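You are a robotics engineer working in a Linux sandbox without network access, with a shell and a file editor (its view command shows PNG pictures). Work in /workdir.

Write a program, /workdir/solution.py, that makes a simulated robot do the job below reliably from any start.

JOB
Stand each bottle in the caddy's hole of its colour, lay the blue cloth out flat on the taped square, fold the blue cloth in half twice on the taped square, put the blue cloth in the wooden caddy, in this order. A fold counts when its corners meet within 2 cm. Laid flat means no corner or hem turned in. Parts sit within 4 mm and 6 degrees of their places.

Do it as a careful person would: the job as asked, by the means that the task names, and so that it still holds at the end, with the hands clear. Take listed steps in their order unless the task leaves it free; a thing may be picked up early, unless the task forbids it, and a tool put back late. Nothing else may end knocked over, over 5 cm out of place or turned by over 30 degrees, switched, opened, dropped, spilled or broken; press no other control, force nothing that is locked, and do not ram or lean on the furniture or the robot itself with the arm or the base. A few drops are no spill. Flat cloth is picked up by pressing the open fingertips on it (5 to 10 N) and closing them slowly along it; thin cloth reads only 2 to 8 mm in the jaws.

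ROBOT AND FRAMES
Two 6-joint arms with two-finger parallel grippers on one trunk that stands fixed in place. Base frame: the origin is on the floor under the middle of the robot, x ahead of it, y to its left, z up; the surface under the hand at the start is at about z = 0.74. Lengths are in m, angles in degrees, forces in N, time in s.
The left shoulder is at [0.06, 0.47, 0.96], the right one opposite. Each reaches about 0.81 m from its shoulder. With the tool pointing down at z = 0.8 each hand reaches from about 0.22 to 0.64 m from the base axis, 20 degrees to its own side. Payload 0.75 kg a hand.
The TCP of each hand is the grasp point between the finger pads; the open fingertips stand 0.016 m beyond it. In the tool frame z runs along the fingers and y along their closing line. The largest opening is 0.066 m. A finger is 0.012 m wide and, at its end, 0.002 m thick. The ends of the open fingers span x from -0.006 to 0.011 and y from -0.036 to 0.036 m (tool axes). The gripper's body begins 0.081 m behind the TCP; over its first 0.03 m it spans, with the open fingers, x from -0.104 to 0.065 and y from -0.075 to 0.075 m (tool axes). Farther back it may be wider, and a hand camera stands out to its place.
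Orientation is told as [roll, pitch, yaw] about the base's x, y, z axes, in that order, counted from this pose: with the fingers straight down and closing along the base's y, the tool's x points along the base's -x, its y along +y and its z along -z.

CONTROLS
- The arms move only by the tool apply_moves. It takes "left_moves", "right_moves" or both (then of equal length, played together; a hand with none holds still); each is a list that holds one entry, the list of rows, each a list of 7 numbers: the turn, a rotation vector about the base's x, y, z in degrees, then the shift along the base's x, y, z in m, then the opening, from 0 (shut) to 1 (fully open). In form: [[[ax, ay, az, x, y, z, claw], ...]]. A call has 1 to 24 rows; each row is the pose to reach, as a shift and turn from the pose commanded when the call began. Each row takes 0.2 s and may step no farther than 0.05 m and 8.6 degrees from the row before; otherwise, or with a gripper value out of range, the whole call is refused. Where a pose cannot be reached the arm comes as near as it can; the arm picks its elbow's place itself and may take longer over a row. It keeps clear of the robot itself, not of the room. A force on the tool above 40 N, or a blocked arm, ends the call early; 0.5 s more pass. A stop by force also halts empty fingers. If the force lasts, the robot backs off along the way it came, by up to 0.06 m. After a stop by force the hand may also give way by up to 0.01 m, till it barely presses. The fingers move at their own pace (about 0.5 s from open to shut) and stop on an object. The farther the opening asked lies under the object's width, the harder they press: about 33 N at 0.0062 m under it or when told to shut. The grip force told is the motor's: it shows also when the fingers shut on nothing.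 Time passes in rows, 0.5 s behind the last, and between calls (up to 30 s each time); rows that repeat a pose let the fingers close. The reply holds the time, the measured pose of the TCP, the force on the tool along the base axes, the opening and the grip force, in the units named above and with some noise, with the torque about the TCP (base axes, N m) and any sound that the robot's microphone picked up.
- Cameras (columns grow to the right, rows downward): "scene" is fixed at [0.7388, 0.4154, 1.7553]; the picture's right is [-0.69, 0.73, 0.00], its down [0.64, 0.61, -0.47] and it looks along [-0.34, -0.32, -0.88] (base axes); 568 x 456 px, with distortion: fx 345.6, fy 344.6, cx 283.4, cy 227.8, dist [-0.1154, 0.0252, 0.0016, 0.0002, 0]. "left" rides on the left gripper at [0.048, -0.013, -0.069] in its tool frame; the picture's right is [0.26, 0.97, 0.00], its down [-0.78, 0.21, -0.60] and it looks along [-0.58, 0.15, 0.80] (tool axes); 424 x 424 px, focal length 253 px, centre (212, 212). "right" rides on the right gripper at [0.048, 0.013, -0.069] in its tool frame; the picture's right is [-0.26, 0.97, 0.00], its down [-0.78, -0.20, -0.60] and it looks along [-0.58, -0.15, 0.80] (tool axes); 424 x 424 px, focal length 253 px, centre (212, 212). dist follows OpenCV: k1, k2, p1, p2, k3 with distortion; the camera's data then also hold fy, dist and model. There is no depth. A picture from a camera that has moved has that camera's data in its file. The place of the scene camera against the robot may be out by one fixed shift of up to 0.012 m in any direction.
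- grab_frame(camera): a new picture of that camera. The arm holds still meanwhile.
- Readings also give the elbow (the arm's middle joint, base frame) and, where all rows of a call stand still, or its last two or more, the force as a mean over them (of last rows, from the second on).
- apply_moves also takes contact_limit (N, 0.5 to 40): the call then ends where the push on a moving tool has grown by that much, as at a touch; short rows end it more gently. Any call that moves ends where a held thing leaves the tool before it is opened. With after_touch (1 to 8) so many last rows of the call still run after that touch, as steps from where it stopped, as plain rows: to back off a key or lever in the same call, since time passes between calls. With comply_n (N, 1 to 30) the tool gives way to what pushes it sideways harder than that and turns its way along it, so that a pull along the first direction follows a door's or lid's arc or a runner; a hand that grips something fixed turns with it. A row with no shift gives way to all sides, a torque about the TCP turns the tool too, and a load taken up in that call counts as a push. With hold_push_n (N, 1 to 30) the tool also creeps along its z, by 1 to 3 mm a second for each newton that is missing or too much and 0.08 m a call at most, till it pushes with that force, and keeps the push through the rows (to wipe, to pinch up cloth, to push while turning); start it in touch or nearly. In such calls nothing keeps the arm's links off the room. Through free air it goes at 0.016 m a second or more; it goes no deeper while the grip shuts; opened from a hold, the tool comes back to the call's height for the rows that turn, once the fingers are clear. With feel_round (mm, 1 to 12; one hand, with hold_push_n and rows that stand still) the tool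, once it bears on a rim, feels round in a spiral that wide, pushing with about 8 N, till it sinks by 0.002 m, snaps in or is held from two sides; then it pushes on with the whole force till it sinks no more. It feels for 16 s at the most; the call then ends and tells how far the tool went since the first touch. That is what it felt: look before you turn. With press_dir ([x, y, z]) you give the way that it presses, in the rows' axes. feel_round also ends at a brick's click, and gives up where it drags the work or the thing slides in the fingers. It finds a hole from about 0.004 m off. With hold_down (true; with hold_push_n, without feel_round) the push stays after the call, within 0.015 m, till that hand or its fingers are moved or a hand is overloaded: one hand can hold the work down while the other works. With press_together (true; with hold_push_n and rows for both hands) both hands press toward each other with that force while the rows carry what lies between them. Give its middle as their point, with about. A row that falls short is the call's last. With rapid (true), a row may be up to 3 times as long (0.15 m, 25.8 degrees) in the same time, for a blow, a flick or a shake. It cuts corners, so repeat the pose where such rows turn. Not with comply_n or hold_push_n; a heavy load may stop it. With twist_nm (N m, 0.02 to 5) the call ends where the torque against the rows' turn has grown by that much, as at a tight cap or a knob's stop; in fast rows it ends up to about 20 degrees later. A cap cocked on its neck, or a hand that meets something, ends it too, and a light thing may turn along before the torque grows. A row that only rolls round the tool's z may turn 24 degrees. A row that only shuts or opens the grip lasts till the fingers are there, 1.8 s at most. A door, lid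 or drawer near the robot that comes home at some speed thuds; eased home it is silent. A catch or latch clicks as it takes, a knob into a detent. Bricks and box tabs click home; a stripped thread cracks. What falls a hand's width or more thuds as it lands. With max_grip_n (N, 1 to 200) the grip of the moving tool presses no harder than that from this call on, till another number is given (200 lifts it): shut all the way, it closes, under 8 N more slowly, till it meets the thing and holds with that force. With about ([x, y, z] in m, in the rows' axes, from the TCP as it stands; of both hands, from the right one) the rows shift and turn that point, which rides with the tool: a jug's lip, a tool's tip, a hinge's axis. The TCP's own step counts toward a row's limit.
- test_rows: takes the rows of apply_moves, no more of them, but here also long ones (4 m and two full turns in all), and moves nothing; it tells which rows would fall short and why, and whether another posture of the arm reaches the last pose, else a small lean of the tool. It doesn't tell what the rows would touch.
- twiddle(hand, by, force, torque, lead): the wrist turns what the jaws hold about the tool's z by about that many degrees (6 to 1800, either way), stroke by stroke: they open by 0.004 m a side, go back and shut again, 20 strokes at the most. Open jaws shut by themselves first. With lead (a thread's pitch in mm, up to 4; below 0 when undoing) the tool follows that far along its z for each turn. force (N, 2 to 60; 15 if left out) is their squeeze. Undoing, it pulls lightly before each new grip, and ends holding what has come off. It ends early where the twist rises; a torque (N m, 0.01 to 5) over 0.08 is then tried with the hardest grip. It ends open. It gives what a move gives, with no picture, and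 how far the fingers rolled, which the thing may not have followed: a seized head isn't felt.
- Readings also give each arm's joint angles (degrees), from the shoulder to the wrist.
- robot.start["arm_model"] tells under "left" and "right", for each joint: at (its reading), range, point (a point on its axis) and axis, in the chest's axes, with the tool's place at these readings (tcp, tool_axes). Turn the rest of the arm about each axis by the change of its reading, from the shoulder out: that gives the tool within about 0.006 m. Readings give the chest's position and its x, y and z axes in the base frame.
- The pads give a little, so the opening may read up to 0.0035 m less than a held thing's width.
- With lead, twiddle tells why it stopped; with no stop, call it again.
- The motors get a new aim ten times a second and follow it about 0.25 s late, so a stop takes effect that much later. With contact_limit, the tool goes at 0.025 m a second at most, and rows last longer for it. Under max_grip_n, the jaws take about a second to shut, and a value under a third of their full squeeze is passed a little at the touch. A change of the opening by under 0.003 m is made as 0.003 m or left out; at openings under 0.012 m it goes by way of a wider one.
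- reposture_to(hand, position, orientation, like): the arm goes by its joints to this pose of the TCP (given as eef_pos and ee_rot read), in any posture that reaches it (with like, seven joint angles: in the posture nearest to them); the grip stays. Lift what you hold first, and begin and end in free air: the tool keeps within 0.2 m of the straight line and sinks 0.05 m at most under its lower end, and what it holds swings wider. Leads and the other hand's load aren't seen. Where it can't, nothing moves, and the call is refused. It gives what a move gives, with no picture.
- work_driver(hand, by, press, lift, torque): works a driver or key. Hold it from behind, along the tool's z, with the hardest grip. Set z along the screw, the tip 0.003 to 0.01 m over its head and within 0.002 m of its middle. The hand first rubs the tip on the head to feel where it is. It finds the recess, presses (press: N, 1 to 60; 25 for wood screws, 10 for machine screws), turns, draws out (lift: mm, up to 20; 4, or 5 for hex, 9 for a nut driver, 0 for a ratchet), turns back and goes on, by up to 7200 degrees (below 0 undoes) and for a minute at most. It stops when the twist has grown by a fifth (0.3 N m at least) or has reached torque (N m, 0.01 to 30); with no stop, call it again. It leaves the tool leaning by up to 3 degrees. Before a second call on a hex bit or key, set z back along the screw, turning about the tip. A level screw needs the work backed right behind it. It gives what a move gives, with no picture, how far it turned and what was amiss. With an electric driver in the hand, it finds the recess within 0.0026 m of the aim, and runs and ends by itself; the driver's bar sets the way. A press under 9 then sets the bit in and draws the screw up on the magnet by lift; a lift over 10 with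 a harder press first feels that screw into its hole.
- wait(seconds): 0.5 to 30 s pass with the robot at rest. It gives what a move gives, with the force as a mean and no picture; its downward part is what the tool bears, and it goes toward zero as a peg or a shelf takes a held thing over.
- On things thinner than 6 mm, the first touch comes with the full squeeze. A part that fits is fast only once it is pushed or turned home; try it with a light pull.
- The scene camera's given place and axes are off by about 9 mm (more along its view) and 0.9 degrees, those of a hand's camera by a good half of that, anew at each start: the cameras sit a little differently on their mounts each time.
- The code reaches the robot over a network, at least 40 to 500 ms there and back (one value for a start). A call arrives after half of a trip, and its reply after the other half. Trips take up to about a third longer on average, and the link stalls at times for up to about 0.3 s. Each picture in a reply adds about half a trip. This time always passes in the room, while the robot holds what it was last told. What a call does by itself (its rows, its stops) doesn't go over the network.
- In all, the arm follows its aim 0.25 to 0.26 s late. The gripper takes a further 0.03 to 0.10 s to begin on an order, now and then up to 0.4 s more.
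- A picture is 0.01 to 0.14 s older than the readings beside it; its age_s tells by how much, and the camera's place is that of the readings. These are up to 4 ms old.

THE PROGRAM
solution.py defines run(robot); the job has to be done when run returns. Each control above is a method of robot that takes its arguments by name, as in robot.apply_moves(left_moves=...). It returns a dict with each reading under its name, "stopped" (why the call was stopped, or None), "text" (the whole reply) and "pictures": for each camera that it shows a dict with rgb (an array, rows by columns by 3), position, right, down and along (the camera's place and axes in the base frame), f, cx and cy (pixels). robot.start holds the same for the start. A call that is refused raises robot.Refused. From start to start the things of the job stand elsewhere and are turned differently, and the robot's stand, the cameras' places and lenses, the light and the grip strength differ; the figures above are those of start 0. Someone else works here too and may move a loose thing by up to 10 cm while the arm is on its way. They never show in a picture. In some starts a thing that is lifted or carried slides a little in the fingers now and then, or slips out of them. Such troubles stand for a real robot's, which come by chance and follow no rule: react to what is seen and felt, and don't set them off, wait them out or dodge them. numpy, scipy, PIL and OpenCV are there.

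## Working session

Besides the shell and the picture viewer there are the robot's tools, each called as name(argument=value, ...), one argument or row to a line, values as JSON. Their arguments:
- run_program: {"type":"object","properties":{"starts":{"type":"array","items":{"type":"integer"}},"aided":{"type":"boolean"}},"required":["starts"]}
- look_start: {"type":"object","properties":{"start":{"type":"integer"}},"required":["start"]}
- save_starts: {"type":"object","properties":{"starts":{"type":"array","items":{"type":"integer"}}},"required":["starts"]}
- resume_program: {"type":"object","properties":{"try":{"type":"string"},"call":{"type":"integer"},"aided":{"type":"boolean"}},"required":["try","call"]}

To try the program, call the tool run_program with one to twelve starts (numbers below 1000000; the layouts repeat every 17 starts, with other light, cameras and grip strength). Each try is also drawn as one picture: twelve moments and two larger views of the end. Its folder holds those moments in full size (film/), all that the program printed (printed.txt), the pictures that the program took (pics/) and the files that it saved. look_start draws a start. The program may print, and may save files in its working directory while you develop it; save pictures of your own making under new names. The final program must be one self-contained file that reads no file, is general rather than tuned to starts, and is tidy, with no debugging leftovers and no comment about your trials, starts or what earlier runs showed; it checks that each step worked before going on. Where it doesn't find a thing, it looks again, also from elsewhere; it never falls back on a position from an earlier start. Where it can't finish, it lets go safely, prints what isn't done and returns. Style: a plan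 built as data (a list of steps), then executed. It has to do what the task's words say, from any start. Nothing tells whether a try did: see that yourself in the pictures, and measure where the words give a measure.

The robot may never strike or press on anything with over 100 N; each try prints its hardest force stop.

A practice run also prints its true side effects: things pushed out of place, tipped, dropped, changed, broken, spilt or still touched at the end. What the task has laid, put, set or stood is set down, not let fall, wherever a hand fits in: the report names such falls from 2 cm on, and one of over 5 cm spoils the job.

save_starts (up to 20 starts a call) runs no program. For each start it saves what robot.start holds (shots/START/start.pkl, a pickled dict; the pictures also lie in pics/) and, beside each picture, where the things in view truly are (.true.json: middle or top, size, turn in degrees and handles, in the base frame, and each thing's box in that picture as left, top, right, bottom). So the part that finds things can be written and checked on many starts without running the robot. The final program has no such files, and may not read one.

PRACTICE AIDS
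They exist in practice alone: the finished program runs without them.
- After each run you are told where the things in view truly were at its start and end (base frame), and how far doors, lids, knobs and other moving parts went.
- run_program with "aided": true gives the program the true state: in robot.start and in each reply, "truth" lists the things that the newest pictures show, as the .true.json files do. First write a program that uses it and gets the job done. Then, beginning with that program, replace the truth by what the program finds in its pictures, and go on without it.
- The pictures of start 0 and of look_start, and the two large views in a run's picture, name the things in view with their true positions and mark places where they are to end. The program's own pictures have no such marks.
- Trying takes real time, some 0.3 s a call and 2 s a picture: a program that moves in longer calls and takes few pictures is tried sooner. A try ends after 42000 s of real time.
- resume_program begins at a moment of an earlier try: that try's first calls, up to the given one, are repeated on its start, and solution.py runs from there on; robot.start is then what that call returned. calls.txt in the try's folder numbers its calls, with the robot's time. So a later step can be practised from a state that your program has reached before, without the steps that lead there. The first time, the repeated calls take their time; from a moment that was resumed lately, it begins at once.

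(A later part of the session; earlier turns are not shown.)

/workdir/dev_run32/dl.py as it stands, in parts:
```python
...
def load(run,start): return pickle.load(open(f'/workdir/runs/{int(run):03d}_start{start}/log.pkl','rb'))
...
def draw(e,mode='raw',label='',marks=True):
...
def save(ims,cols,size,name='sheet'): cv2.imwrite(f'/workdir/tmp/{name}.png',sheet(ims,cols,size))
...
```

```bash
cd /workdir/dev; cat m3_see_cloth.py; python3 t59.py 033 | cut -c1-220; cat t59.py
```

```text
# ---------------------------------------------------------------- seeing the cloth

CLOTH = np.array([0.256, 0.274])
HEAP_AREA, STRIDE = 0.006, 0.002


def blueness(view):
    """Per pixel: about 1 on the blue cloth, 0 or less on the table and the other things."""
    red, green, blue = np.moveaxis(view.log - view.grey, -1, 0)
    return np.minimum(blue - red, 2.6 * (blue - green))


def side_of(points):
    """The line through a stretch of outline, its direction from first to last, and how much it wavers."""
    line = fit_line(points)
    way = np.array([line[1], -line[0]])
    return line, way * np.sign(way @ (points[-1] - points[0]) + 1e-12), float(np.std(points @ line[:2]))


class Vertex:
    """A pointed place of an outline, with the ways along its two sides."""

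    def __init__(self, points, index):
        self.index = index
        sides = [side_of(points[(index + sign * np.arange(3, 18)) % len(points)]) for sign in (-1, 1)]
        self.ways = np.array([side[1] for side in sides])
        self.angle = (heading(self.ways[0]) - heading(self.ways[1])) % 360
        self.outward = -along(heading(self.ways[1]) + self.angle / 2)
        self.apex = crossing(sides[0][0], sides[1][0])
        self.blunt = float(np.linalg.norm(points - self.apex, axis=1).min())
        self.waver = sides[0][2] + sides[1][2]
        self.place = self.apex if self.blunt < 0.005 else points[index]

    @property
    def unlike_corner(self):
        """Below about 2 for a corner of the cloth that lies free."""
        return abs(self.angle - 88) / 15 + max(0.0, self.blunt - 0.0015) / 0.0015 + self.waver / 0.0012


class Outline:
    """The cloth's outline on the table, anticlockwise, as far as all the views agree on it."""

    def __init__(self, views, centre=(0.0, 0.0), reach=0.32, height=0.002):
        cell = reach / 250
        run = np.arange(-250, 251) * cell
        places = at(np.asarray(centre)[:2] + np.stack(np.meshgrid(run, run), -1), height)
        blue = np.full(places.shape[:2], np.inf)
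        for view in views:
            shade, clear = np.moveaxis(view.sample(np.dstack([blueness(view), view.clear]), places), -1, 0)
            blue = np.where(clear > 0.99, np.minimum(blue, shade), blue)
        unseen = np.isinf(blue)
        unseen[[0, -1]] = unseen[:, [0, -1]] = True
        mask = cv2.morphologyEx((~unseen & (blue > 0.27)).astype(np.uint8), cv2.MORPH_CLOSE, np.ones((3, 3), np.uint8))
        contours = cv2.findContours(mask, cv2.RETR_EXTERNAL, cv2.CHAIN_APPROX_NONE)[0]
        contour = max(contours, key=cv2.contourArea, default=None)
        self.area = 0.0 if contour is None else cv2.contourArea(contour) * cell ** 2
        self.found, self.vertices = self.area > 0.0008, []
        if not self.found:
            return
        moments = cv2.moments(contour)
        self.centre = places[0, 0, :2] + cell * np.array([moments["m10"], moments["m01"]]) / moments["m00"]
        ring = gaussian_filter1d(contour[::-1, 0].astype(float), 0.0012 / cell, axis=0, mode="wrap")
        lengths = np.r_[0, np.cumsum(np.linalg.norm(np.diff(ring, axis=0), axis=1))] * cell
        ring = np.stack([np.interp(np.arange(0, lengths[-1], STRIDE), lengths, column) for column in ring.T], -1)
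        self.points = places[0, 0, :2] + cell * ring
        self.true_edge = read_pixels(cv2.dilate(unseen.astype(np.float32), np.ones((5, 5), np.uint8)), ring) < 0.01
        back, on = np.roll(self.points, 10, 0) - self.points, np.roll(self.points, -10, 0) - self.points
        angles = np.degrees(np.arctan2(back[:, 1], back[:, 0]) - np.arctan2(on[:, 1], on[:, 0])) % 360
        pointed = (angles < 145) & (angles == minimum_filter1d(angles, 19, mode="wrap"))
        pointed &= minimum_filter1d(self.true_edge, 21, mode="wrap")
        self.vertices = [Vertex(self.points, index) for index in np.flatnonzero(pointed)]

    def depth(self, place):
        """How far a place lies inside the outline; below zero outside it."""
        return cv2.pointPolygonTest(self.points.astype(np.float32) * 1000, tuple(1000 * float(x) for x in place[:2]), True) / 1000

    def hems(self):
        """(doubt, corner, corner) for the pairs of vertices that may be the two ends of one hem, anticlockwise."""
        found = []
        for first, second in permutations(self.vertices, 2):
            chord, length = second.place - first.place, dist(second.place, first.place)
            aims = abs(wrap(heading(first.ways[1]) - heading(chord))) + abs(wrap(heading(second.ways[0]) - heading(-chord)))
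            stretch = np.roll(self.points, -first.index, 0)[:(second.index - first.index) % len(self.points) + 1]
            bulge = np.abs((stretch - first.place) @ along(heading(chord) - 90)).max()
            misfit = max(0.0, CLOTH[0] - length) / 0.02 + max(0.0, length - CLOTH[1]) / 0.005
            flaws = sorted(min(vertex.unlike_corner, 5.0) for vertex in (first, second))
            doubt = aims / 18 + min(bulge, 0.04) / 0.025 + misfit + flaws[0] / 1.5 + flaws[1] / 4
            if doubt < 7.5:
                found.append((doubt, first, second))
        return found

    @cached_property
    def box(self):
        """The near right, far right, far left and near left corner of the smallest rectangle around the outline."""
        corners = cv2.boxPoints(cv2.minAreaRect(self.points.astype(np.float32) * 1000)).astype(float) / 1000
        return np.array(sorted(corners, key=lambda corner: (heading(corner - corners.mean(0)) + 180) % 360))

    @property
    def sides(self):
        """The box's length away from the robot, and across."""
        return np.linalg.norm(self.box[[1, 3]] - self.box[0], axis=1)

    @property
    def skew(self):
        return heading(self.box[1] - self.box[0])

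    @property
    def gaps(self):
        """How far the box's corners lie off the cloth."""
        return np.array([-self.depth(corner) for corner in self.box])

    def corners(self):
        """The vertices at the box's four corners."""
        if len(self.vertices) < 4:
            raise Trouble("the cloth shows no four corners")
        return [min(self.vertices, key=lambda vertex: dist(vertex.place, corner)) for corner in self.box]

    def is_spread(self, slack):
        """Whether the outline is as long and as wide as the whole cloth, and fills its box."""
        return (np.sort(self.sides) > CLOTH - slack).all() and self.area > (0.965 - 4 * slack) * self.sides.prod()

    def is_on_square(self):
        return (np.abs(self.points).max(0) < SQUARE_HALF + 0.005).all() and abs(self.skew) < 12
033:52 [240 ['2.6', '2.9'] ['24.8', '23.2'] mishap
033:52 [257 ['2.3', '10.0'] ['21.0', '21.2'] mishap
033:52 [275 ['3.0', '2.1'] ['24.9', '21.4'] half [14, 17] x [-12 -18   6  23] y [-10 -12  12   9] z [ 1  2  1 13] => 46/47 [[142,155],8,[6,30,25,20]]
033:52 [561 ['2.6', '4.3'] ['23.8', '20.9'] mishap
033:52 [578 ['2.6', '5.5'] ['17.0', '16.0'] mishap
033:52 [594 ['2.4', '0.0'] ['18.2', '18.0'] mishap
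033:52 [611 ['3.5', '4.5'] ['20.9', '21.6'] half [13, 30] x [  8 -20   4   8] y [ 22   2 -35  12] z [ 1  1 17 10] => 57/59 [[157,144],0,[29,30,7,21]]
033:53 [282 ['5.0', '3.7'] ['17.1', '16.5'] half [5, 3] x [13 -4 -6 -2] y [11 -3 -6 -2] z [1 1 2 5] => 25/25 [[134,146],3,[12,9,13,13]]
033:53 [478 ['11.8', '10.2'] ['18.1', '17.0'] half [8, 5] x [ 17 -26 -23  33] y [ 39 -39 -34  35] z [2 1 2 3] => 94/94 [172,155],5,[36,24,5,45]]
033:54 [242 ['11.3', '0.5'] ['22.5', '19.3'] half [9, 9] x [ -22   98 -124   46] y [-34  22 -81  93] z [ 6  1 -3  2] => 244/244 [[148,246],-49,[22,87,41,5]]
033:55 [221 ['6.0', '2.0'] ['15.4', '17.8'] half [3, 3] x [ 4 -1 -1 -2] y [ 1 -5  5 -1] z [1 2 3 5] => 10/10 [[143,132],5,[8,16,8,5]]
033:55 [480 ['0.0', '0.0'] ['18.4', '14.1'] mishap
033:55 [497 ['3.8', '2.3'] ['21.7', '23.0'] half [5, 20] x [ 36 -12 -15  -8] y [17 -4 -3 -9] z [ 1  1  2 17] => 54/54 [[133,149],0,[7,15,21,20]]
033:56 [306 ['3.9', '1.8'] ['17.2', '18.2'] half [10, 1] x [ 30  19 -16 -33] y [  7  18   0 -26] z [1 1 1 1] => 71/71 [[143,121],29,[34,18,5,38]]
033:56 [416 ['3.9', '4.8'] ['16.6', '15.3'] half [5, 19] x [ 4  1 -5  0] y [ 4  4 -2 -8] z [ 1  2  6 24] => 12/26 [[143,133],4,[5,9,10,9]]
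033:56 [675 ['3.2', '3.6'] ['20.2', '18.8'] mishap
033:57 [211 ['2.3', '2.0'] ['20.3', '20.4'] mishap
033:57 [228 ['3.1', '2.0'] ['21.8', '21.0'] mishap
033:57 [242 ['3.9', '2.3'] ['17.6', '17.3'] half [19, 13] x [22 -7 -8 -7] y [ 27  -9 -18   1] z [1 1 2 1] => 54/54 [[134,159],0,[13,13,16,24]]
033:57 [366 ['2.3', '0.0'] ['22.9', '20.8'] mishap
033:57 [383 ['12.9', '4.3'] ['21.2', '20.0'] half [20, 39] x [ 24 -22 -17  14] y [ 29 -32 -34  36] z [3 1 2 1] => 76/76 [[167,145],3,[30,23,7,34]]
033:57 [550 ['3.5', '6.6'] ['19.5', '22.3'] half [8, 8] x [-65   2  59   3] y [  4 -48  11  33] z [-664 -668 -739 -719] => 124/145 alse
033:58 [276 ['2.0', '3.8'] ['20.9', '20.0'] mishap
033:58 [293 ['2.6', '11.0'] ['22.9', '23.1'] mishap
033:58 [309 ['4.1', '11.3'] ['17.0', '17.6'] half [13, 15] x [ 74 -15  -4 -56] y [-42   0  26  16] z [-732 -693 -684 -693] => 141/147 alse
033:59 [229 ['2.2', '3.6'] ['20.1', '17.3'] mishap
033:59 [246 ['2.2', '2.8'] ['24.6', '22.0'] mishap
033:59 [265 ['2.4', '2.8'] ['18.7', '19.4'] half [27, 10] x [ 41  -5 -39   2] y [ 33  15 -65  17] z [1 1 2 6] => 126/126 [[195,151],25,[18,39,33,58]]
033:59 [379 ['11.6', '4.8'] ['24.9', '25.0'] half [7, 20] x [-1 -3 -3  8] y [  4   0   4 -10] z [ 1  1  8 21] => 17/26 [[143,128],-2,[5,7,7,6]]
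033:59 [553 ['2.4', '10.0'] ['17.5', '20.0'] mishap
033:59 [570 ['2.2', '2.4'] ['20.0', '22.0'] mishap
033:59 [587 ['2.4', '2.8'] ['17.4', '15.9'] half [32, 18] x [ 60 -56 -13  10] y [ 17 -68  19  33] z [ 1  1  8 12] => 143/143 [[167,163],2,[30,20,12,48]]
033:60 [240 ['2.7', '1.6'] ['21.5', '19.0'] mishap
033:60 [254 ['2.7', '5.9'] ['18.2', '6.3'] mishap
033:60 [273 ['2.4', '8.9'] ['21.7', '19.1'] half [3, 5] x [ 28 -28 -30  32] y [ 44 -43 -42  42] z [1 1 2 3] => 104/104 [182,156],2,[38,31,6,58]]
033:60 [372 ['2.4', '2.2'] ['18.0', '17.3'] mishap
033:60 [386 [] [] mishap
033:60 [400 ['2.4', '0.0'] ['23.9', '21.6'] mishap
033:60 [414 ['4.6', '4.3'] ['19.6', '14.8'] half [5, 27] x [-2  0 10 -7] y [22 -4 -8 -8] z [1 1 1 3] => 32/32 [[123,165],43,[11,33,4,22]]
033:60 [585 ['2.2', '1.6'] ['21.6', '26.8'] mishap
033:60 [601 ['1.9', '1.9'] ['20.7', '22.5'] mishap
033:60 [616 ['2.2', '2.7'] ['19.2', '14.3'] half [19, 4] x [ 12 -20  -6  14] y [ 26 -73  14  34] z [ 1 12  1  1] => 112/113 [176,165],4,[36,50,9,34]]
033:61 [322 ['3.7', '3.9'] ['23.3', '23.8'] half [20, 3] x [17 -7 -5 -4] y [-9  2  4  3] z [2 1 2 6] => 26/26 [[140,130],2,[6,11,7,7]]
033:62 [519 ['2.1', '2.1'] ['19.1', '18.4'] mishap
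033:62 [534 ['3.9', '3.4'] ['20.8', '15.9'] half [28, 5] x [  3 -13   4   5] y [ -7 -32  20  19] z [1 5 1 3] => 54/54 [[149,137],-1,[17,11,14,15]]
033:62 [702 ['2.6', '1.6'] ['20.3', '17.1'] mishap
033:62 [715 ['2.1', '2.6'] ['24.6', '23.0'] mishap
033:63 [248 ['2.7', '1.6'] ['19.1', '17.6'] mishap
033:63 [265 ['3.5', '1.6'] ['16.6', '16.2'] half [20, 22] x [  4 -23   5  15] y [  8   3 -17   7] z [ 7  1 14  6] => 38/38 [[150,138],0,[13,25,12,9]]
"""fold 2: corners before and after, as (toward spine, along ridge toward hems, z) against their mean; order: layers from bottom"""
import sys,re,glob,ast,numpy as np
from scipy.spatial.distance import cdist
def C(l): return np.array(ast.literal_eval(re.search(r'\[\[.*?\]\]',l).group(0)),float)
for run in sys.argv[1:]:
  for f in sorted(glob.glob(f'/workdir/runs/{run}_start*/out.txt')):
    L=open(f).read().split('\n')
    for i,l in enumerate(L):
        if 'FOLD 2' not in l: continue
        k=next((j for j in range(i,len(L)) if 'SURVEY' in L[j]),None)
        if k is None: continue
        ops=[x.split(' op')[1].split()[0] for x in L[i:k] if ' shut ' in x][:2]; F=[x.split(' F ')[1].split()[0] for x in L[i:k] if ' shut ' in x][:2]
        name=f.split('/')[-2].replace('_start',':')
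        if any('MISHAP' in x for x in L[i:k]): print(name,l.split()[0],ops,F,'mishap'); continue
        f1=max((j for j in range(i) if 'FOLD 1' in L[j]),default=None)
        if f1 is None or L[f1].strip().endswith('P'): continue
        A=C([x for x in L[:f1] if 'SURVEY' in x][-1]); H=C([x for x in L[:i] if 'SURVEY' in x][-1]); B=C(L[k])
        near=np.argsort(A[:,0])[:2]; far=np.argsort(A[:,0])[2:]
        near=near[np.argsort(-A[near,1])]; far=far[np.argsort(-A[far,1])]
        # near hem ends up on top; the left end of the halved cloth goes underneath
        order=[near[0],far[0],far[1],near[1]]
        h=[np.linalg.norm(H[near[j]]-H[far[j]]).round() for j in (0,1)]
        D=B[order]-[*B[:,:2].mean(0),0]
        print(name,l.split()[0],ops,F,'half',[int(x) for x in h],'x',D[:,0].round().astype(int),'y',D[:,1].round().astype(int),'z',D[:,2].astype(int),'=> %d/%d'%(cdist(B[:,:2],B[:,:2]).max(),cdist(B,B).max()),L[k].split('area')[1].replace(' ','')[4:])
```

```bash
cd /workdir/dev; cat t40.py; cat dl.py | head -60; grep -h "FOLD 2\| shut " ../runs/033_start5[2-9]/out.txt ../runs/033_start6*/out.txt | grep -A2 "FOLD 2" | grep -v "^--" | sed -e 's/.*FOLD 2.*\] \(-\?[0-9]*\) lean/H \1 lean/' -e 's/.*shut \(left\|right\) lean [-0-9]* op \([0-9.]*\) grip \([0-9.]*\) off.*slid \(.*\) F \(.*\)/ | \2 slid \4 F \5/' | tr -d '\n' | sed 's/H /\n/g' | tr -s ' ' | cut -c1-170
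```

```text
from dl import *
# t40.py run:start:n,n ... cols size  -> raw pictures
ims=[]
for a in sys.argv[1:-2]:
    r,s,ns=a.split(':'); L=load(r,s)
    for n in ns.split(','):
        for e in L:
            if str(e['n'])==n or e['tag']==n:
                im=draw(e,'raw',f'{r}/{s}'); ims.append(cv2.resize(im,None,fx=2,fy=2,interpolation=cv2.INTER_CUBIC))
save(ims,int(sys.argv[-2]),int(sys.argv[-1]))
"""offline helpers: load logged views, make sheets"""
import pickle,sys,glob,os
os.chdir('/workdir/dev')
for _p in sorted(glob.glob('m[0-9]_*.py')): exec(compile(open(_p).read(),_p,'exec'))
from sheet import sheet
def say(*a):
    if VERBOSE: print(*a)
VERBOSE=bool(os.environ.get('V'))
np.set_printoptions(suppress=True,linewidth=200,precision=4)
def load(run,start): return pickle.load(open(f'/workdir/runs/{int(run):03d}_start{start}/log.pkl','rb'))
def starts(run): return sorted(int(d.split('start')[-1]) for d in glob.glob(f'/workdir/runs/{int(run):03d}_start*'))
def view_of(e):
    v=View.__new__(View); v.__dict__.update(e['view']); v.rgb=cv2.imdecode(e['jpg'],1)
    v.log=np.log(cv2.GaussianBlur(v.rgb.astype(np.float32),(0,0),0.7)+4)
    v.clear=np.unpackbits(e['clear'])[:v.rgb.shape[0]*v.rgb.shape[1]].reshape(v.rgb.shape[:2]).astype(np.float32); return v
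def corners(e):
    c=e['truth'].get('blue cloth'); return None if c is None else np.array(c['own_corners'])-e['origin']
def plan_image(v,half=0.26,cell=0.0013,centre=(0,0),h=0.003):
    g=np.arange(half,-half,-cell); P=at(np.stack(np.meshgrid(g+centre[0],g+centre[1],indexing='ij'),-1),h)
    return v.sample(v.rgb,P), (lambda p:(int((half+centre[1]-p[1])/cell),int((half+centre[0]-p[0])/cell)))
def draw(e,mode='raw',label='',marks=True):
    v=view_of(e); c=corners(e)
    if mode=='plan':
        im,px=plan_image(v); pts=[] if c is None else [px(v.hit(v.project(p),0.003)) for p in c]
    else:
        im=v.rgb; pts=[] if c is None else [tuple(int(x) for x in np.clip(v.project(p),-999,999)) for p in c]
    im=np.ascontiguousarray(im[...,::-1])
    if marks:
        for i,p in enumerate(pts): cv2.circle(im,p,3,[(0,0,255),(0,255,0),(0,255,255),(255,0,255)][i],1)
    if mode=='raw' and e['cam']!='scene': im=np.ascontiguousarray(im[::-1,::-1]) if False else im
    if mode=='zoom' and c is not None:
        m=np.mean(pts,0).astype(int); r=90 if e['cam']=='scene' else 150
        im=cv2.resize(cv2.getRectSubPix(im,(2*r,2*r),(float(m[0]),float(m[1]))),(400,400),interpolation=cv2.INTER_CUBIC)
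    cv2.putText(im,f"{label} {e['n']} {e['tag']}",(4,22),0,0.7,(0,0,255),2); return im
def draw_outline(es,label='',half=0.26,cell=0.0013,centre=(0,0),o=None):
    vs=[view_of(e) for e in es]; o=o or Outline(vs); im,px=plan_image(vs[0],half,cell,centre); im=np.ascontiguousarray(im[...,::-1])
    if len(vs)>1:
        im2=plan_image(vs[1],half,cell,centre)[0][...,::-1]; g=np.arange(half,-half,-cell); P=at(np.stack(np.meshgrid(g+centre[0],g+centre[1],indexing='ij'),-1))
        bad=vs[0].sample(vs[0].clear,P)<0.99; im[bad]=im2[bad]
    if o.found:
        for p,t in zip(o.points[::2],o.true_edge[::2]): cv2.circle(im,px(p),0,(255,255,255) if t else (0,0,255))
        for v in o.vertices:
            cv2.line(im,px(v.place),px(v.place+0.015*v.outward),(0,255,255),1); cv2.putText(im,f"{v.angle:.0f}/{v.unlike_corner:.1f}",px(v.place+0.03*v.outward+[0,0.03]),0,0.42,(0,255,255),1)
    c=corners(es[0])
    if c is not None:
        for i,p in enumerate(c): cv2.circle(im,px(p),3,[(0,0,255),(0,255,0),(0,160,255),(255,0,255)][i],1)
    cv2.putText(im,f"{label} {es[0]['n']} {es[0]['tag']}",(4,18),0,0.6,(0,0,255),2); return im
def save(ims,cols,size,name='sheet'): cv2.imwrite(f'/workdir/tmp/{name}.png',sheet(ims,cols,size))
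if __name__=='__main__':
    # dl.py RUN starts|all tag[:mode],tag[:mode] cols size
    run=sys.argv[1]; ss=starts(run) if sys.argv[2]=='all' else sys.argv[2].split(','); ims=[]
    for s in ss:
        L=load(run,s)
        for t in sys.argv[3].split(','):
            t,_,mode=t.partition(':'); es=[e for e in L if t=='all' or e['tag']==t or (t.endswith('*') and e['tag'].startswith(t[:-1]))]
            ims+=[draw(e,mode or 'raw',f's{s}') for e in es] or [np.zeros((9,9,3),np.uint8)]
    save(ims,int(sys.argv[4]),int(sys.argv[5]))

-22 lean -8 ridge (0.02, 0.039) shift 2.0 force 19.0 | 2.6 slid [-1.3 0.7] F 24.8 8.1 | 2.9 slid [ 0.1 -0. ] F 23.2 14.5
-19 lean -8 ridge (0.028, 0.046) shift 1.0 force 16.0 | 2.3 slid [ 0.5 -0.5] F 21.0 5.7 | 10.0 slid [-0.6 2. ] F 21.2 5.6
-24 lean -8 ridge (0.02, 0.039) shift 1.0 force 19.0 | 3.0 slid [ 0.6 -0. ] F 24.9 12.3 | 2.1 slid [-1.9 1.1] F 21.4 10.0
-23 lean -8 ridge (0.013, 0.039) shift 0.0 force 19.0 | 2.6 slid [-0.4 4.9] F 23.8 5.8 | 4.3 slid [-0.7 -0.4] F 20.9 7.2
-27 lean -8 ridge (0.02, 0.039) shift 0.0 force 13.0 | 2.6 slid [ 1.3 -0.2] F 17.0 12.2 | 5.5 slid [-1. -0.3] F 16.0 8.0
-29 lean -2 ridge (0.013, 0.039) shift 1.0 force 13.0 | 2.4 slid [-1.5 2.3] F 18.2 5.0 | 0.0 slid [-1.5 0.9] F 18.0 6.0
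-35 lean -8 ridge (0.02, 0.054) shift 1.0 force 16.0 | 3.5 slid [-0.7 1. ] F 20.9 8.5 | 4.5 slid [0.1 2.3] F 21.6 11.4
-22 lean -8 ridge (0.02, 0.054) shift 0.0 force 13.0 | 5.0 slid [-0.8 2.4] F 17.1 12.4 | 3.7 slid [-1.2 0. ] F 16.5 5.6
-22 lean -8 ridge (0.02, 0.054) shift 2.0 force 13.0 | 11.8 slid [ 1.4 -0.2] F 18.1 7.7 | 10.2 slid [0.1 0.4] F 17.0 5.1
-23 lean -8 ridge (0.02, 0.039) shift 2.0 force 16.0 | 11.3 slid [0.8 0.6] F 22.5 8.3 | 0.5 slid [-1.2 -0.1] F 19.3 4.1
-21 lean -8 ridge (0.02, 0.039) shift 0.0 force 13.0 | 6.0 slid [-0.8 0. ] F 15.4 12.2 | 2.0 slid [-1.8 1.7] F 17.8 13.5
-22 lean -8 ridge (0.02, 0.039) shift 2.0 force 13.0 | 0.0 slid [ 2.7 -0.3] F 18.4 12.8 | 0.0 slid [-0.9 -1.4] F 14.1 4.5
-26 lean -2 ridge (0.028, 0.046) shift 0.0 force 16.0 | 3.8 slid [ 0.4 -2.5] F 21.7 12.8 | 2.3 slid [-0.2 -0.5] F 23.0 13.2
-22 lean -8 ridge (0.028, 0.046) shift 1.0 force 16.0 | 3.9 slid [1.2 1. ] F 17.2 8.4 | 1.8 slid [-2.8 1. ] F 18.2 8.8
-21 lean -8 ridge (0.02, 0.039) shift 0.0 force 13.0 | 3.9 slid [0.9 0.4] F 16.6 10.8 | 4.8 slid [-1.2 1.4] F 15.3 10.3
-21 lean -8 ridge (0.013, 0.039) shift 0.0 force 16.0 | 3.2 slid [-0.1 2.9] F 20.2 5.2 | 3.6 slid [-3.2 -0.2] F 18.8 4.1
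-22 lean -8 ridge (0.02, 0.039) shift 2.0 force 19.0 | 2.3 slid [-0.6 2. ] F 20.3 5.0 | 2.0 slid [-1.8 -0.1] F 20.4 6.3
-26 lean -8 ridge (0.02, 0.039) shift 1.0 force 19.0 | 3.1 slid [1.2 0.4] F 21.8 12.2 | 2.0 slid [-0.2 0.2] F 21.0 10.3
-21 lean -8 ridge (0.02, 0.039) shift 1.0 force 13.0 | 3.9 slid [-0.1 2.7] F 17.6 4.0 | 2.3 slid [-1.9 1.4] F 17.3 10.5
-23 lean -8 ridge (0.02, 0.039) shift 2.0 force 19.0 | 2.3 slid [2. 1.1] F 22.9 12.6 | 0.0 slid [-0.9 1. ] F 20.8 9.7
-29 lean -8 ridge (0.02, 0.054) shift 0.0 force 16.0 | 12.9 slid [-1.2 2.1] F 21.2 -0.7 | 4.3 slid [-3.9 -3.6] F 20.0 0.5
-22 lean -2 ridge (0.028, 0.046) shift 1.0 force 16.0 | 3.5 slid [1.7 0. ] F 19.5 6.8 | 6.6 slid [-2. 1.2] F 22.3 8.4
-20 lean -2 ridge (0.013, 0.039) shift 0.0 force 16.0 | 2.0 slid [-2. -0.7] F 20.9 11.3 | 3.8 slid [-0.7 0.2] F 20.0 10.4
-24 lean -2 ridge (0.028, 0.046) shift 2.0 force 19.0 | 2.6 slid [ 2.1 -0.4] F 22.9 4.4 | 11.0 slid [-2.1 2. ] F 23.1 6.5
-29 lean -8 ridge (0.028, 0.046) shift 2.0 force 13.0 | 4.1 slid [ 1.3 -1. ] F 17.0 3.1 | 11.3 slid [-0.5 0.9] F 17.6 7.9
-21 lean -2 ridge (0.02, 0.054) shift 1.0 force 16.0 | 2.2 slid [-2.2 4.1] F 20.1 4.1 | 3.6 slid [-2.2 -2.6] F 17.3 4.1
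-27 lean -8 ridge (0.02, 0.039) shift 0.0 force 19.0 | 2.2 slid [-0.9 -0.9] F 24.6 5.6 | 2.8 slid [-4.1 -1.4] F 22.0 -0.9
-30 lean -8 ridge (0.013, 0.039) shift 1.0 force 13.0 | 2.4 slid [ 0.2 -0.5] F 18.7 11.7 | 2.8 slid [-2.6 1.1] F 19.4 11.7
-20 lean -8 ridge (0.02, 0.054) shift 1.0 force 19.0 | 11.6 slid [-0.2 -1. ] F 24.9 7.2 | 4.8 slid [-1.6 -0.6] F 25.0 2.7
-21 lean -2 ridge (0.02, 0.039) shift 2.0 force 13.0 | 2.4 slid [-0.6 3.5] F 17.5 -1.6 | 10.0 slid [-0.7 1.3] F 20.0 4.8
-18 lean -8 ridge (0.02, 0.039) shift 0.0 force 16.0 | 2.2 slid [-0.6 2. ] F 20.0 5.0 | 2.4 slid [-1.2 2.3] F 22.0 12.1
-16 lean -8 ridge (0.013, 0.039) shift 2.0 force 13.0 | 2.4 slid [-1.2 4.4] F 17.4 4.6 | 2.8 slid [-0.6 0.5] F 15.9 12.2
-24 lean -8 ridge (0.02, 0.039) shift 1.0 force 16.0 | 2.7 slid [1.1 1.6] F 21.5 14.3 | 1.6 slid [-1.8 1.5] F 19.0 9.1
-26 lean -2 ridge (0.028, 0.046) shift 0.0 force 13.0 | 2.7 slid [ 0.9 -0.9] F 18.2 12.9 | 5.9 slid [-0.5 2.5] F 6.3 1.3
-27 lean -2 ridge (0.013, 0.039) shift 2.0 force 16.0 | 2.4 slid [ 0.8 -2.3] F 21.7 3.5 | 8.9 slid [-3.2 -4. ] F 19.1 -1.7
-23 lean -8 ridge (0.02, 0.039) shift 1.0 force 13.0 | 2.4 slid [-0.6 4.7] F 18.0 6.7 | 2.2 slid [-4.1 -1.9] F 17.3 2.2
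-25 lean -2 ridge (0.028, 0.046) shift 1.0 force 16.0
-25 lean -8 ridge (0.013, 0.039) shift 2.0 force 19.0 | 2.4 slid [-1.5 3.5] F 23.9 4.3 | 0.0 slid [-3. -1.] F 21.6 5.7
-30 lean -2 ridge (0.02, 0.054) shift 0.0 force 13.0 | 4.6 slid [-0.1 -1.2] F 19.6 13.6 | 4.3 slid [-2.1 -1.3] F 14.8 3.6
-21 lean -8 ridge (0.013, 0.039) shift 1.0 force 19.0 | 2.2 slid [ 1.4 -0.9] F 21.6 9.9 | 1.6 slid [-2.2 -0.5] F 26.8 2.7
-16 lean -2 ridge (0.02, 0.039) shift 2.0 force 16.0 | 1.9 slid [0. 2.3] F 20.7 7.2 | 1.9 slid [-4.6 -1.8] F 22.5 2.5
-20 lean -2 ridge (0.013, 0.039) shift 1.0 force 13.0 | 2.2 slid [ 0.7 -0. ] F 19.2 13.7 | 2.7 slid [-1.4 1.5] F 14.3 9.0
-22 lean -2 ridge (0.02, 0.054) shift 1.0 force 19.0 | 3.7 slid [-0.9 5.2] F 23.3 4.4 | 3.9 slid [-0.9 0.8] F 23.8 9.4
-23 lean -8 ridge (0.013, 0.039) shift 1.0 force 13.0 | 2.1 slid [-0.7 1.8] F 19.1 5.6 | 2.1 slid [-2.5 1.1] F 18.4 12.3
-17 lean -2 ridge (0.02, 0.054) shift 1.0 force 13.0 | 3.9 slid [1.2 0.6] F 20.8 3.9 | 3.4 slid [-3.8 -0.9] F 15.9 1.0
-23 lean -8 ridge (0.02, 0.039) shift 1.0 force 13.0 | 2.6 slid [3.2 2.3] F 20.3 11.4 | 1.6 slid [-1.2 2.5] F 17.1 13.5
-30 lean -8 ridge (0.02, 0.039) shift 2.0 force 19.0 | 2.1 slid [ 2.1 -1.8] F 24.6 10.8 | 2.6 slid [-3.3 2.3] F 23.0 11.3
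-20 lean -2 ridge (0.02, 0.039) shift 2.0 force 16.0 | 2.7 slid [0.2 2.7] F 19.1 3.0 | 1.6 slid [-0.7 0.3] F 17.6 9.7
-18 lean -8 ridge (0.02, 0.039) shift 1.0 force 13.0 | 3.5 slid [0.2 5. ] F 16.6 6.2 | 1.6 slid [-2.3 0.5] F 16.2 10.3
```

```bash
cd /workdir/dev; python3 t57.py 033 | cut -c1-200; python3 t50.py 033 | cut -c1-260 | tail -40
```

```text
033_start52 Q ['2.6', '2.7'] [[1, 4, 1], [-2, 14, 11]] flat z top [ 1 10] bot [1 6] [[274,255],-3,[10,4,10,9]]
033_start52 Q ['2.6', '2.6'] [[0, -7, 8], [-15, -17, 8]] flat z top [6 4] bot [2 1] [[257,274],-5,[4,18,6,8]]
033_start53 Q ['2.5', '2.5'] [[-2, 3, 2], [0, 2, 2]] flat z top [1 1] bot [1 5] [[278,255],-4,[9,3,13,5]]
033_start53 Q ['2.5', '2.2'] [[-4, 6, 3], [4, 1, 2]] flat z top [1 1] bot [ 1 13] [[276,255],2,[9,13,11,6]]
033_start54 Q ['2.4', '2.4'] [[0, -9, 3], [-1, -5, 7]] flat z top [1 1] bot [ 3 14] [[260,276],0,[5,16,4,9]]
033_start55 Q ['2.6', '2.6'] [[-2, 2, 2], [0, -2, 2]] flat z top [1 1] bot [2 8] [[257,275],0,[6,7,5,4]]
033_start55 Q ['2.6', '2.5'] [[1, 5, 6], [5, 13, 16]] flat z top [ 7 16] bot [1 6] [[275,255],-4,[17,4,7,5]]
033_start56 Q ['2.6', '2.6'] [[2, -2, 10], [-1, 0, 1]] flat z top [10  1] bot [1 1] [[258,277],1,[5,8,7,9]]
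033_start56 Q ['2.6', '2.6'] [[1, 4, 4], [4, 4, 18]] flat z top [ 1 19] bot [1 2] [[258,275],-6,[13,7,12,6]]
033_start56 Q ['2.6', '2.5'] [[2, -2, 7], [4, 12, 1]] flat z top [6 1] bot [17  1] [[257,275],1,[15,9,9,5]]
033_start57 Q ['2.0', '2.3'] [[-1, 1, 6], [0, 1, 2]] flat z top [4 1] bot [11  1] [[279,255],-3,[5,8,4,11]]
033_start57 Q ['2.7', '2.7'] [[-2, -7, 2], [-4, 1, 0]] flat z top [2 1] bot [ 2 12] [[256,274],0,[6,16,7,8]]
033_start57 Q ['2.7', '2.3'] [[1, 3, 8], [8, 2, 2]] flat z top [1 1] bot [14  2] [[255,275],9,[8,11,12,6]]
033_start58 Q ['2.3', '2.6'] [[16, 6, 12], [0, 12, 2]] flat z top [12  1] bot [11  9] [[277,255],-9,[14,6,9,9]]
033_start59 Q ['2.4', '2.4'] [[5, -17, 12], [27, -9, -2]] flat z top [12  2] bot [1 1] [[274,255],3,[6,7,4,11]]
033_start59 Q ['2.4', '2.6'] [[-4, 5, 4], [9, 10, 15]] flat z top [ 1 14] bot [1 1] [[257,272],4,[13,4,12,4]]
033_start59 Q ['2.2', '2.2'] [[-3, 2, 4], [1, 6, 13]] flat z top [ 8 11] bot [1 2] [[276,256],1,[9,8,8,6]]
033_start60 Q ['2.4', '2.7'] [[1, 2, 1], [-3, 3, 2]] flat z top [1 1] bot [1 4] [[275,256],1,[6,4,7,7]]
033_start60 Q ['2.4', '2.7'] [[2, 4, 5], [-2, 1, 1]] flat z top [1 1] bot [10  6] [[256,273],0,[4,6,14,7]]
033_start60 Q ['2.7', '2.4'] [[1, 5, 9], [-2, 5, 0]] flat z top [6 1] bot [18  1] [[257,275],-7,[7,6,14,5]]
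033_start61 Q ['2.5', '2.5'] [[4, -20, 2], [2, 0, 2]] flat z top [1 1] bot [ 1 13] [[257,274],0,[8,10,6,13]]
033_start62 Q ['2.6', '2.6'] [[0, 1, 9], [3, 0, 2]] flat z top [2 1] bot [15  5] [[256,274],0,[6,8,15,4]]
033_start62 Q ['2.6', '2.6'] [[6, -8, 2], [2, 0, 7]] flat z top [1 3] bot [ 4 15] [[257,276],2,[6,11,8,11]]
033_start63 Q ['2.3', '2.7'] [[1, -20, 2], [17, -17, -8]] flat z top [1 1] bot [1 1] [[276,256],7,[4,13,10,10]]
   [360 S16 b28 s-1 l2.6 r2.1 -> 0.97 [[257,273],-1,[4,16,4,19]] z [ 3  1  5 11]
   [381 S16 b23 s-1 l1.8 r2.6 -> 0.64
   [436 O l2.6 T0.24 r2.1 T0.302 l1.8 -> 0.35
   [476 O r2.1 T0.266 l2.1 -> 0.59
   [500 S16 b23 s-1 l2.3 r1.8 -> 0.99 [[256,274],0,[6,8,15,4]] z [ 1  5 15  2]
   [519 F1 l2.6 r2.6 -> 0.53 [[127,277],-23,[8,3,3,4]] [4 9]
   [534 F2 13.0 l2.1 r2.1 !miss -> 0.5 [[128,276],-17,[9,4,14,18]] [252 256  28   5 271 276]
   [556 F2 13.0 l3.9 r3.4 -> 0.28 [[149,137],-1,[17,11,14,15]] [26 27 30  2 54 55]
   [591 O l2.3 T0.243 r2.3 -> 0.57
   [613 S16 b28 s-1 l1.6 r2.1 -> 0.99 [[274,255],7,[6,18,3,9]] z [ 1 10  1  1]
   [637 S35 b28 s-1 l2.3 r2.6 -> 0.83
   [657 S16 b23 s-1 l2.1 r2.1 -> 1.0 [[258,276],-4,[9,4,17,5]] z [ 1  3 10  2]
   [681 S16 b23 s-1 l1.8 r2.1 -> 1.0 [[257,276],2,[6,11,8,11]] z [ 3 15  4  1]
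   [702 F1 l2.6 r2.6 -> 0.53 [[128,277],-23,[5,5,3,9]] [ 7 10]
   [715 F2 13.0 l2.6 r1.6 !miss -> 0.5 [[132,270],-30,[17,16,6,10]] [271 255   9  20 263 248]
   [729 F2 19.0 l2.1 r2.6 !miss -> 0.48 [[128,260],-34,[9,9,3,8]] [258 247  10  14 250 240]
== 033_start63 []
   [104  -> 0.47
   [124 F l2.7 -> 0.31
   [157 O r2.0 T0.345 l2.0 -> 0.53
   [181 S16 b23 s-1 l2.3 r0.8 -> 0.97 [[277,254],-3,[4,24,6,13]] z [1 1 5 1]
   [205 S35 b28 s-1 l2.0 r2.0 -> 0.88 [[258,255],4,[18,15,19,5]] z [16 46 11  1]
   [227 S35 b28 s-1 l2.0 r2.3 -> 0.99 [[276,256],7,[4,13,10,10]] z [1 1 1 1]
   [248 F1 l2.3 r2.7 -> 0.52 [[137,264],-20,[18,14,5,7]] [20 25]
   [265 F2 16.0 l2.7 r1.6 !miss -> 0.52 [[138,259],-18,[15,11,4,8]] [ 20 256 239 237 220  22]
   [288 F2 13.0 l3.5 r1.6 -> 0.29 [[150,138],0,[13,25,12,9]] [28 39 37 11 26 27]
   [321 O l2.3 T0.249 r2.3 -> 0.56
   [343 S16 b23 s1 l2.7 r2.7 -> 0.59
   [368 S16 b23 s1 l2.3 r2.3 -> 0.62
   [393 S16 b23 s1 l2.7 r2.3 -> 0.61
   [417 S16 b28 s1 l3.5 r2.3 -> 0.64
   [452 O r2.0 T0.335 l2.3 -> 0.86 [[276,254],-14,[18,5,91,6]] z [13  9  1  1]
   [477 S16 b23 s-1 l6.2 r7.4 !he cloth is not in the fingers -> 0.41
   [516 O l2.0 T0.294 r2.0 -> 0.71
   [536 S16 b23 s-1 l0.0 r5.1 !miss -> 0.73
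   [565 O l2.3 T0.325 r0.0 !miss -> 0.8
   [601 O r2.0 T0.326 l2.0 -> 0.53
   [629 O r2.3 T0.299 l0.0 !miss -> 0.67
   [665 O l2.0 T0.33 r2.0 -> 0.47
   [686 S16 b23 s-1 l3.5 r2.0 -> 0.33
```

```bash
cd /workdir/dev; python3 - <<'E'
from dl import *
ims=[]
for s,n in ((55,221),(53,282),(56,416),(57,550),(60,273),(59,265)):
    L=load(33,s)
    es=[e for e in L if n<=e['n']<=n+22 and e['tag'] in('up',)][:2]+[e for e in L if n+5<=e['n']<=n+32 and e['tag'] in('surveyr',)][:1]
    for e in es: ims.append(draw(e,'zoom' if 'survey' in e['tag'] else 'raw',f'{s}'))
    ims+= [np.zeros((9,9,3),np.uint8)]*(3-len(es))
save(ims,6,330)
E
```

```text
(no output)
```

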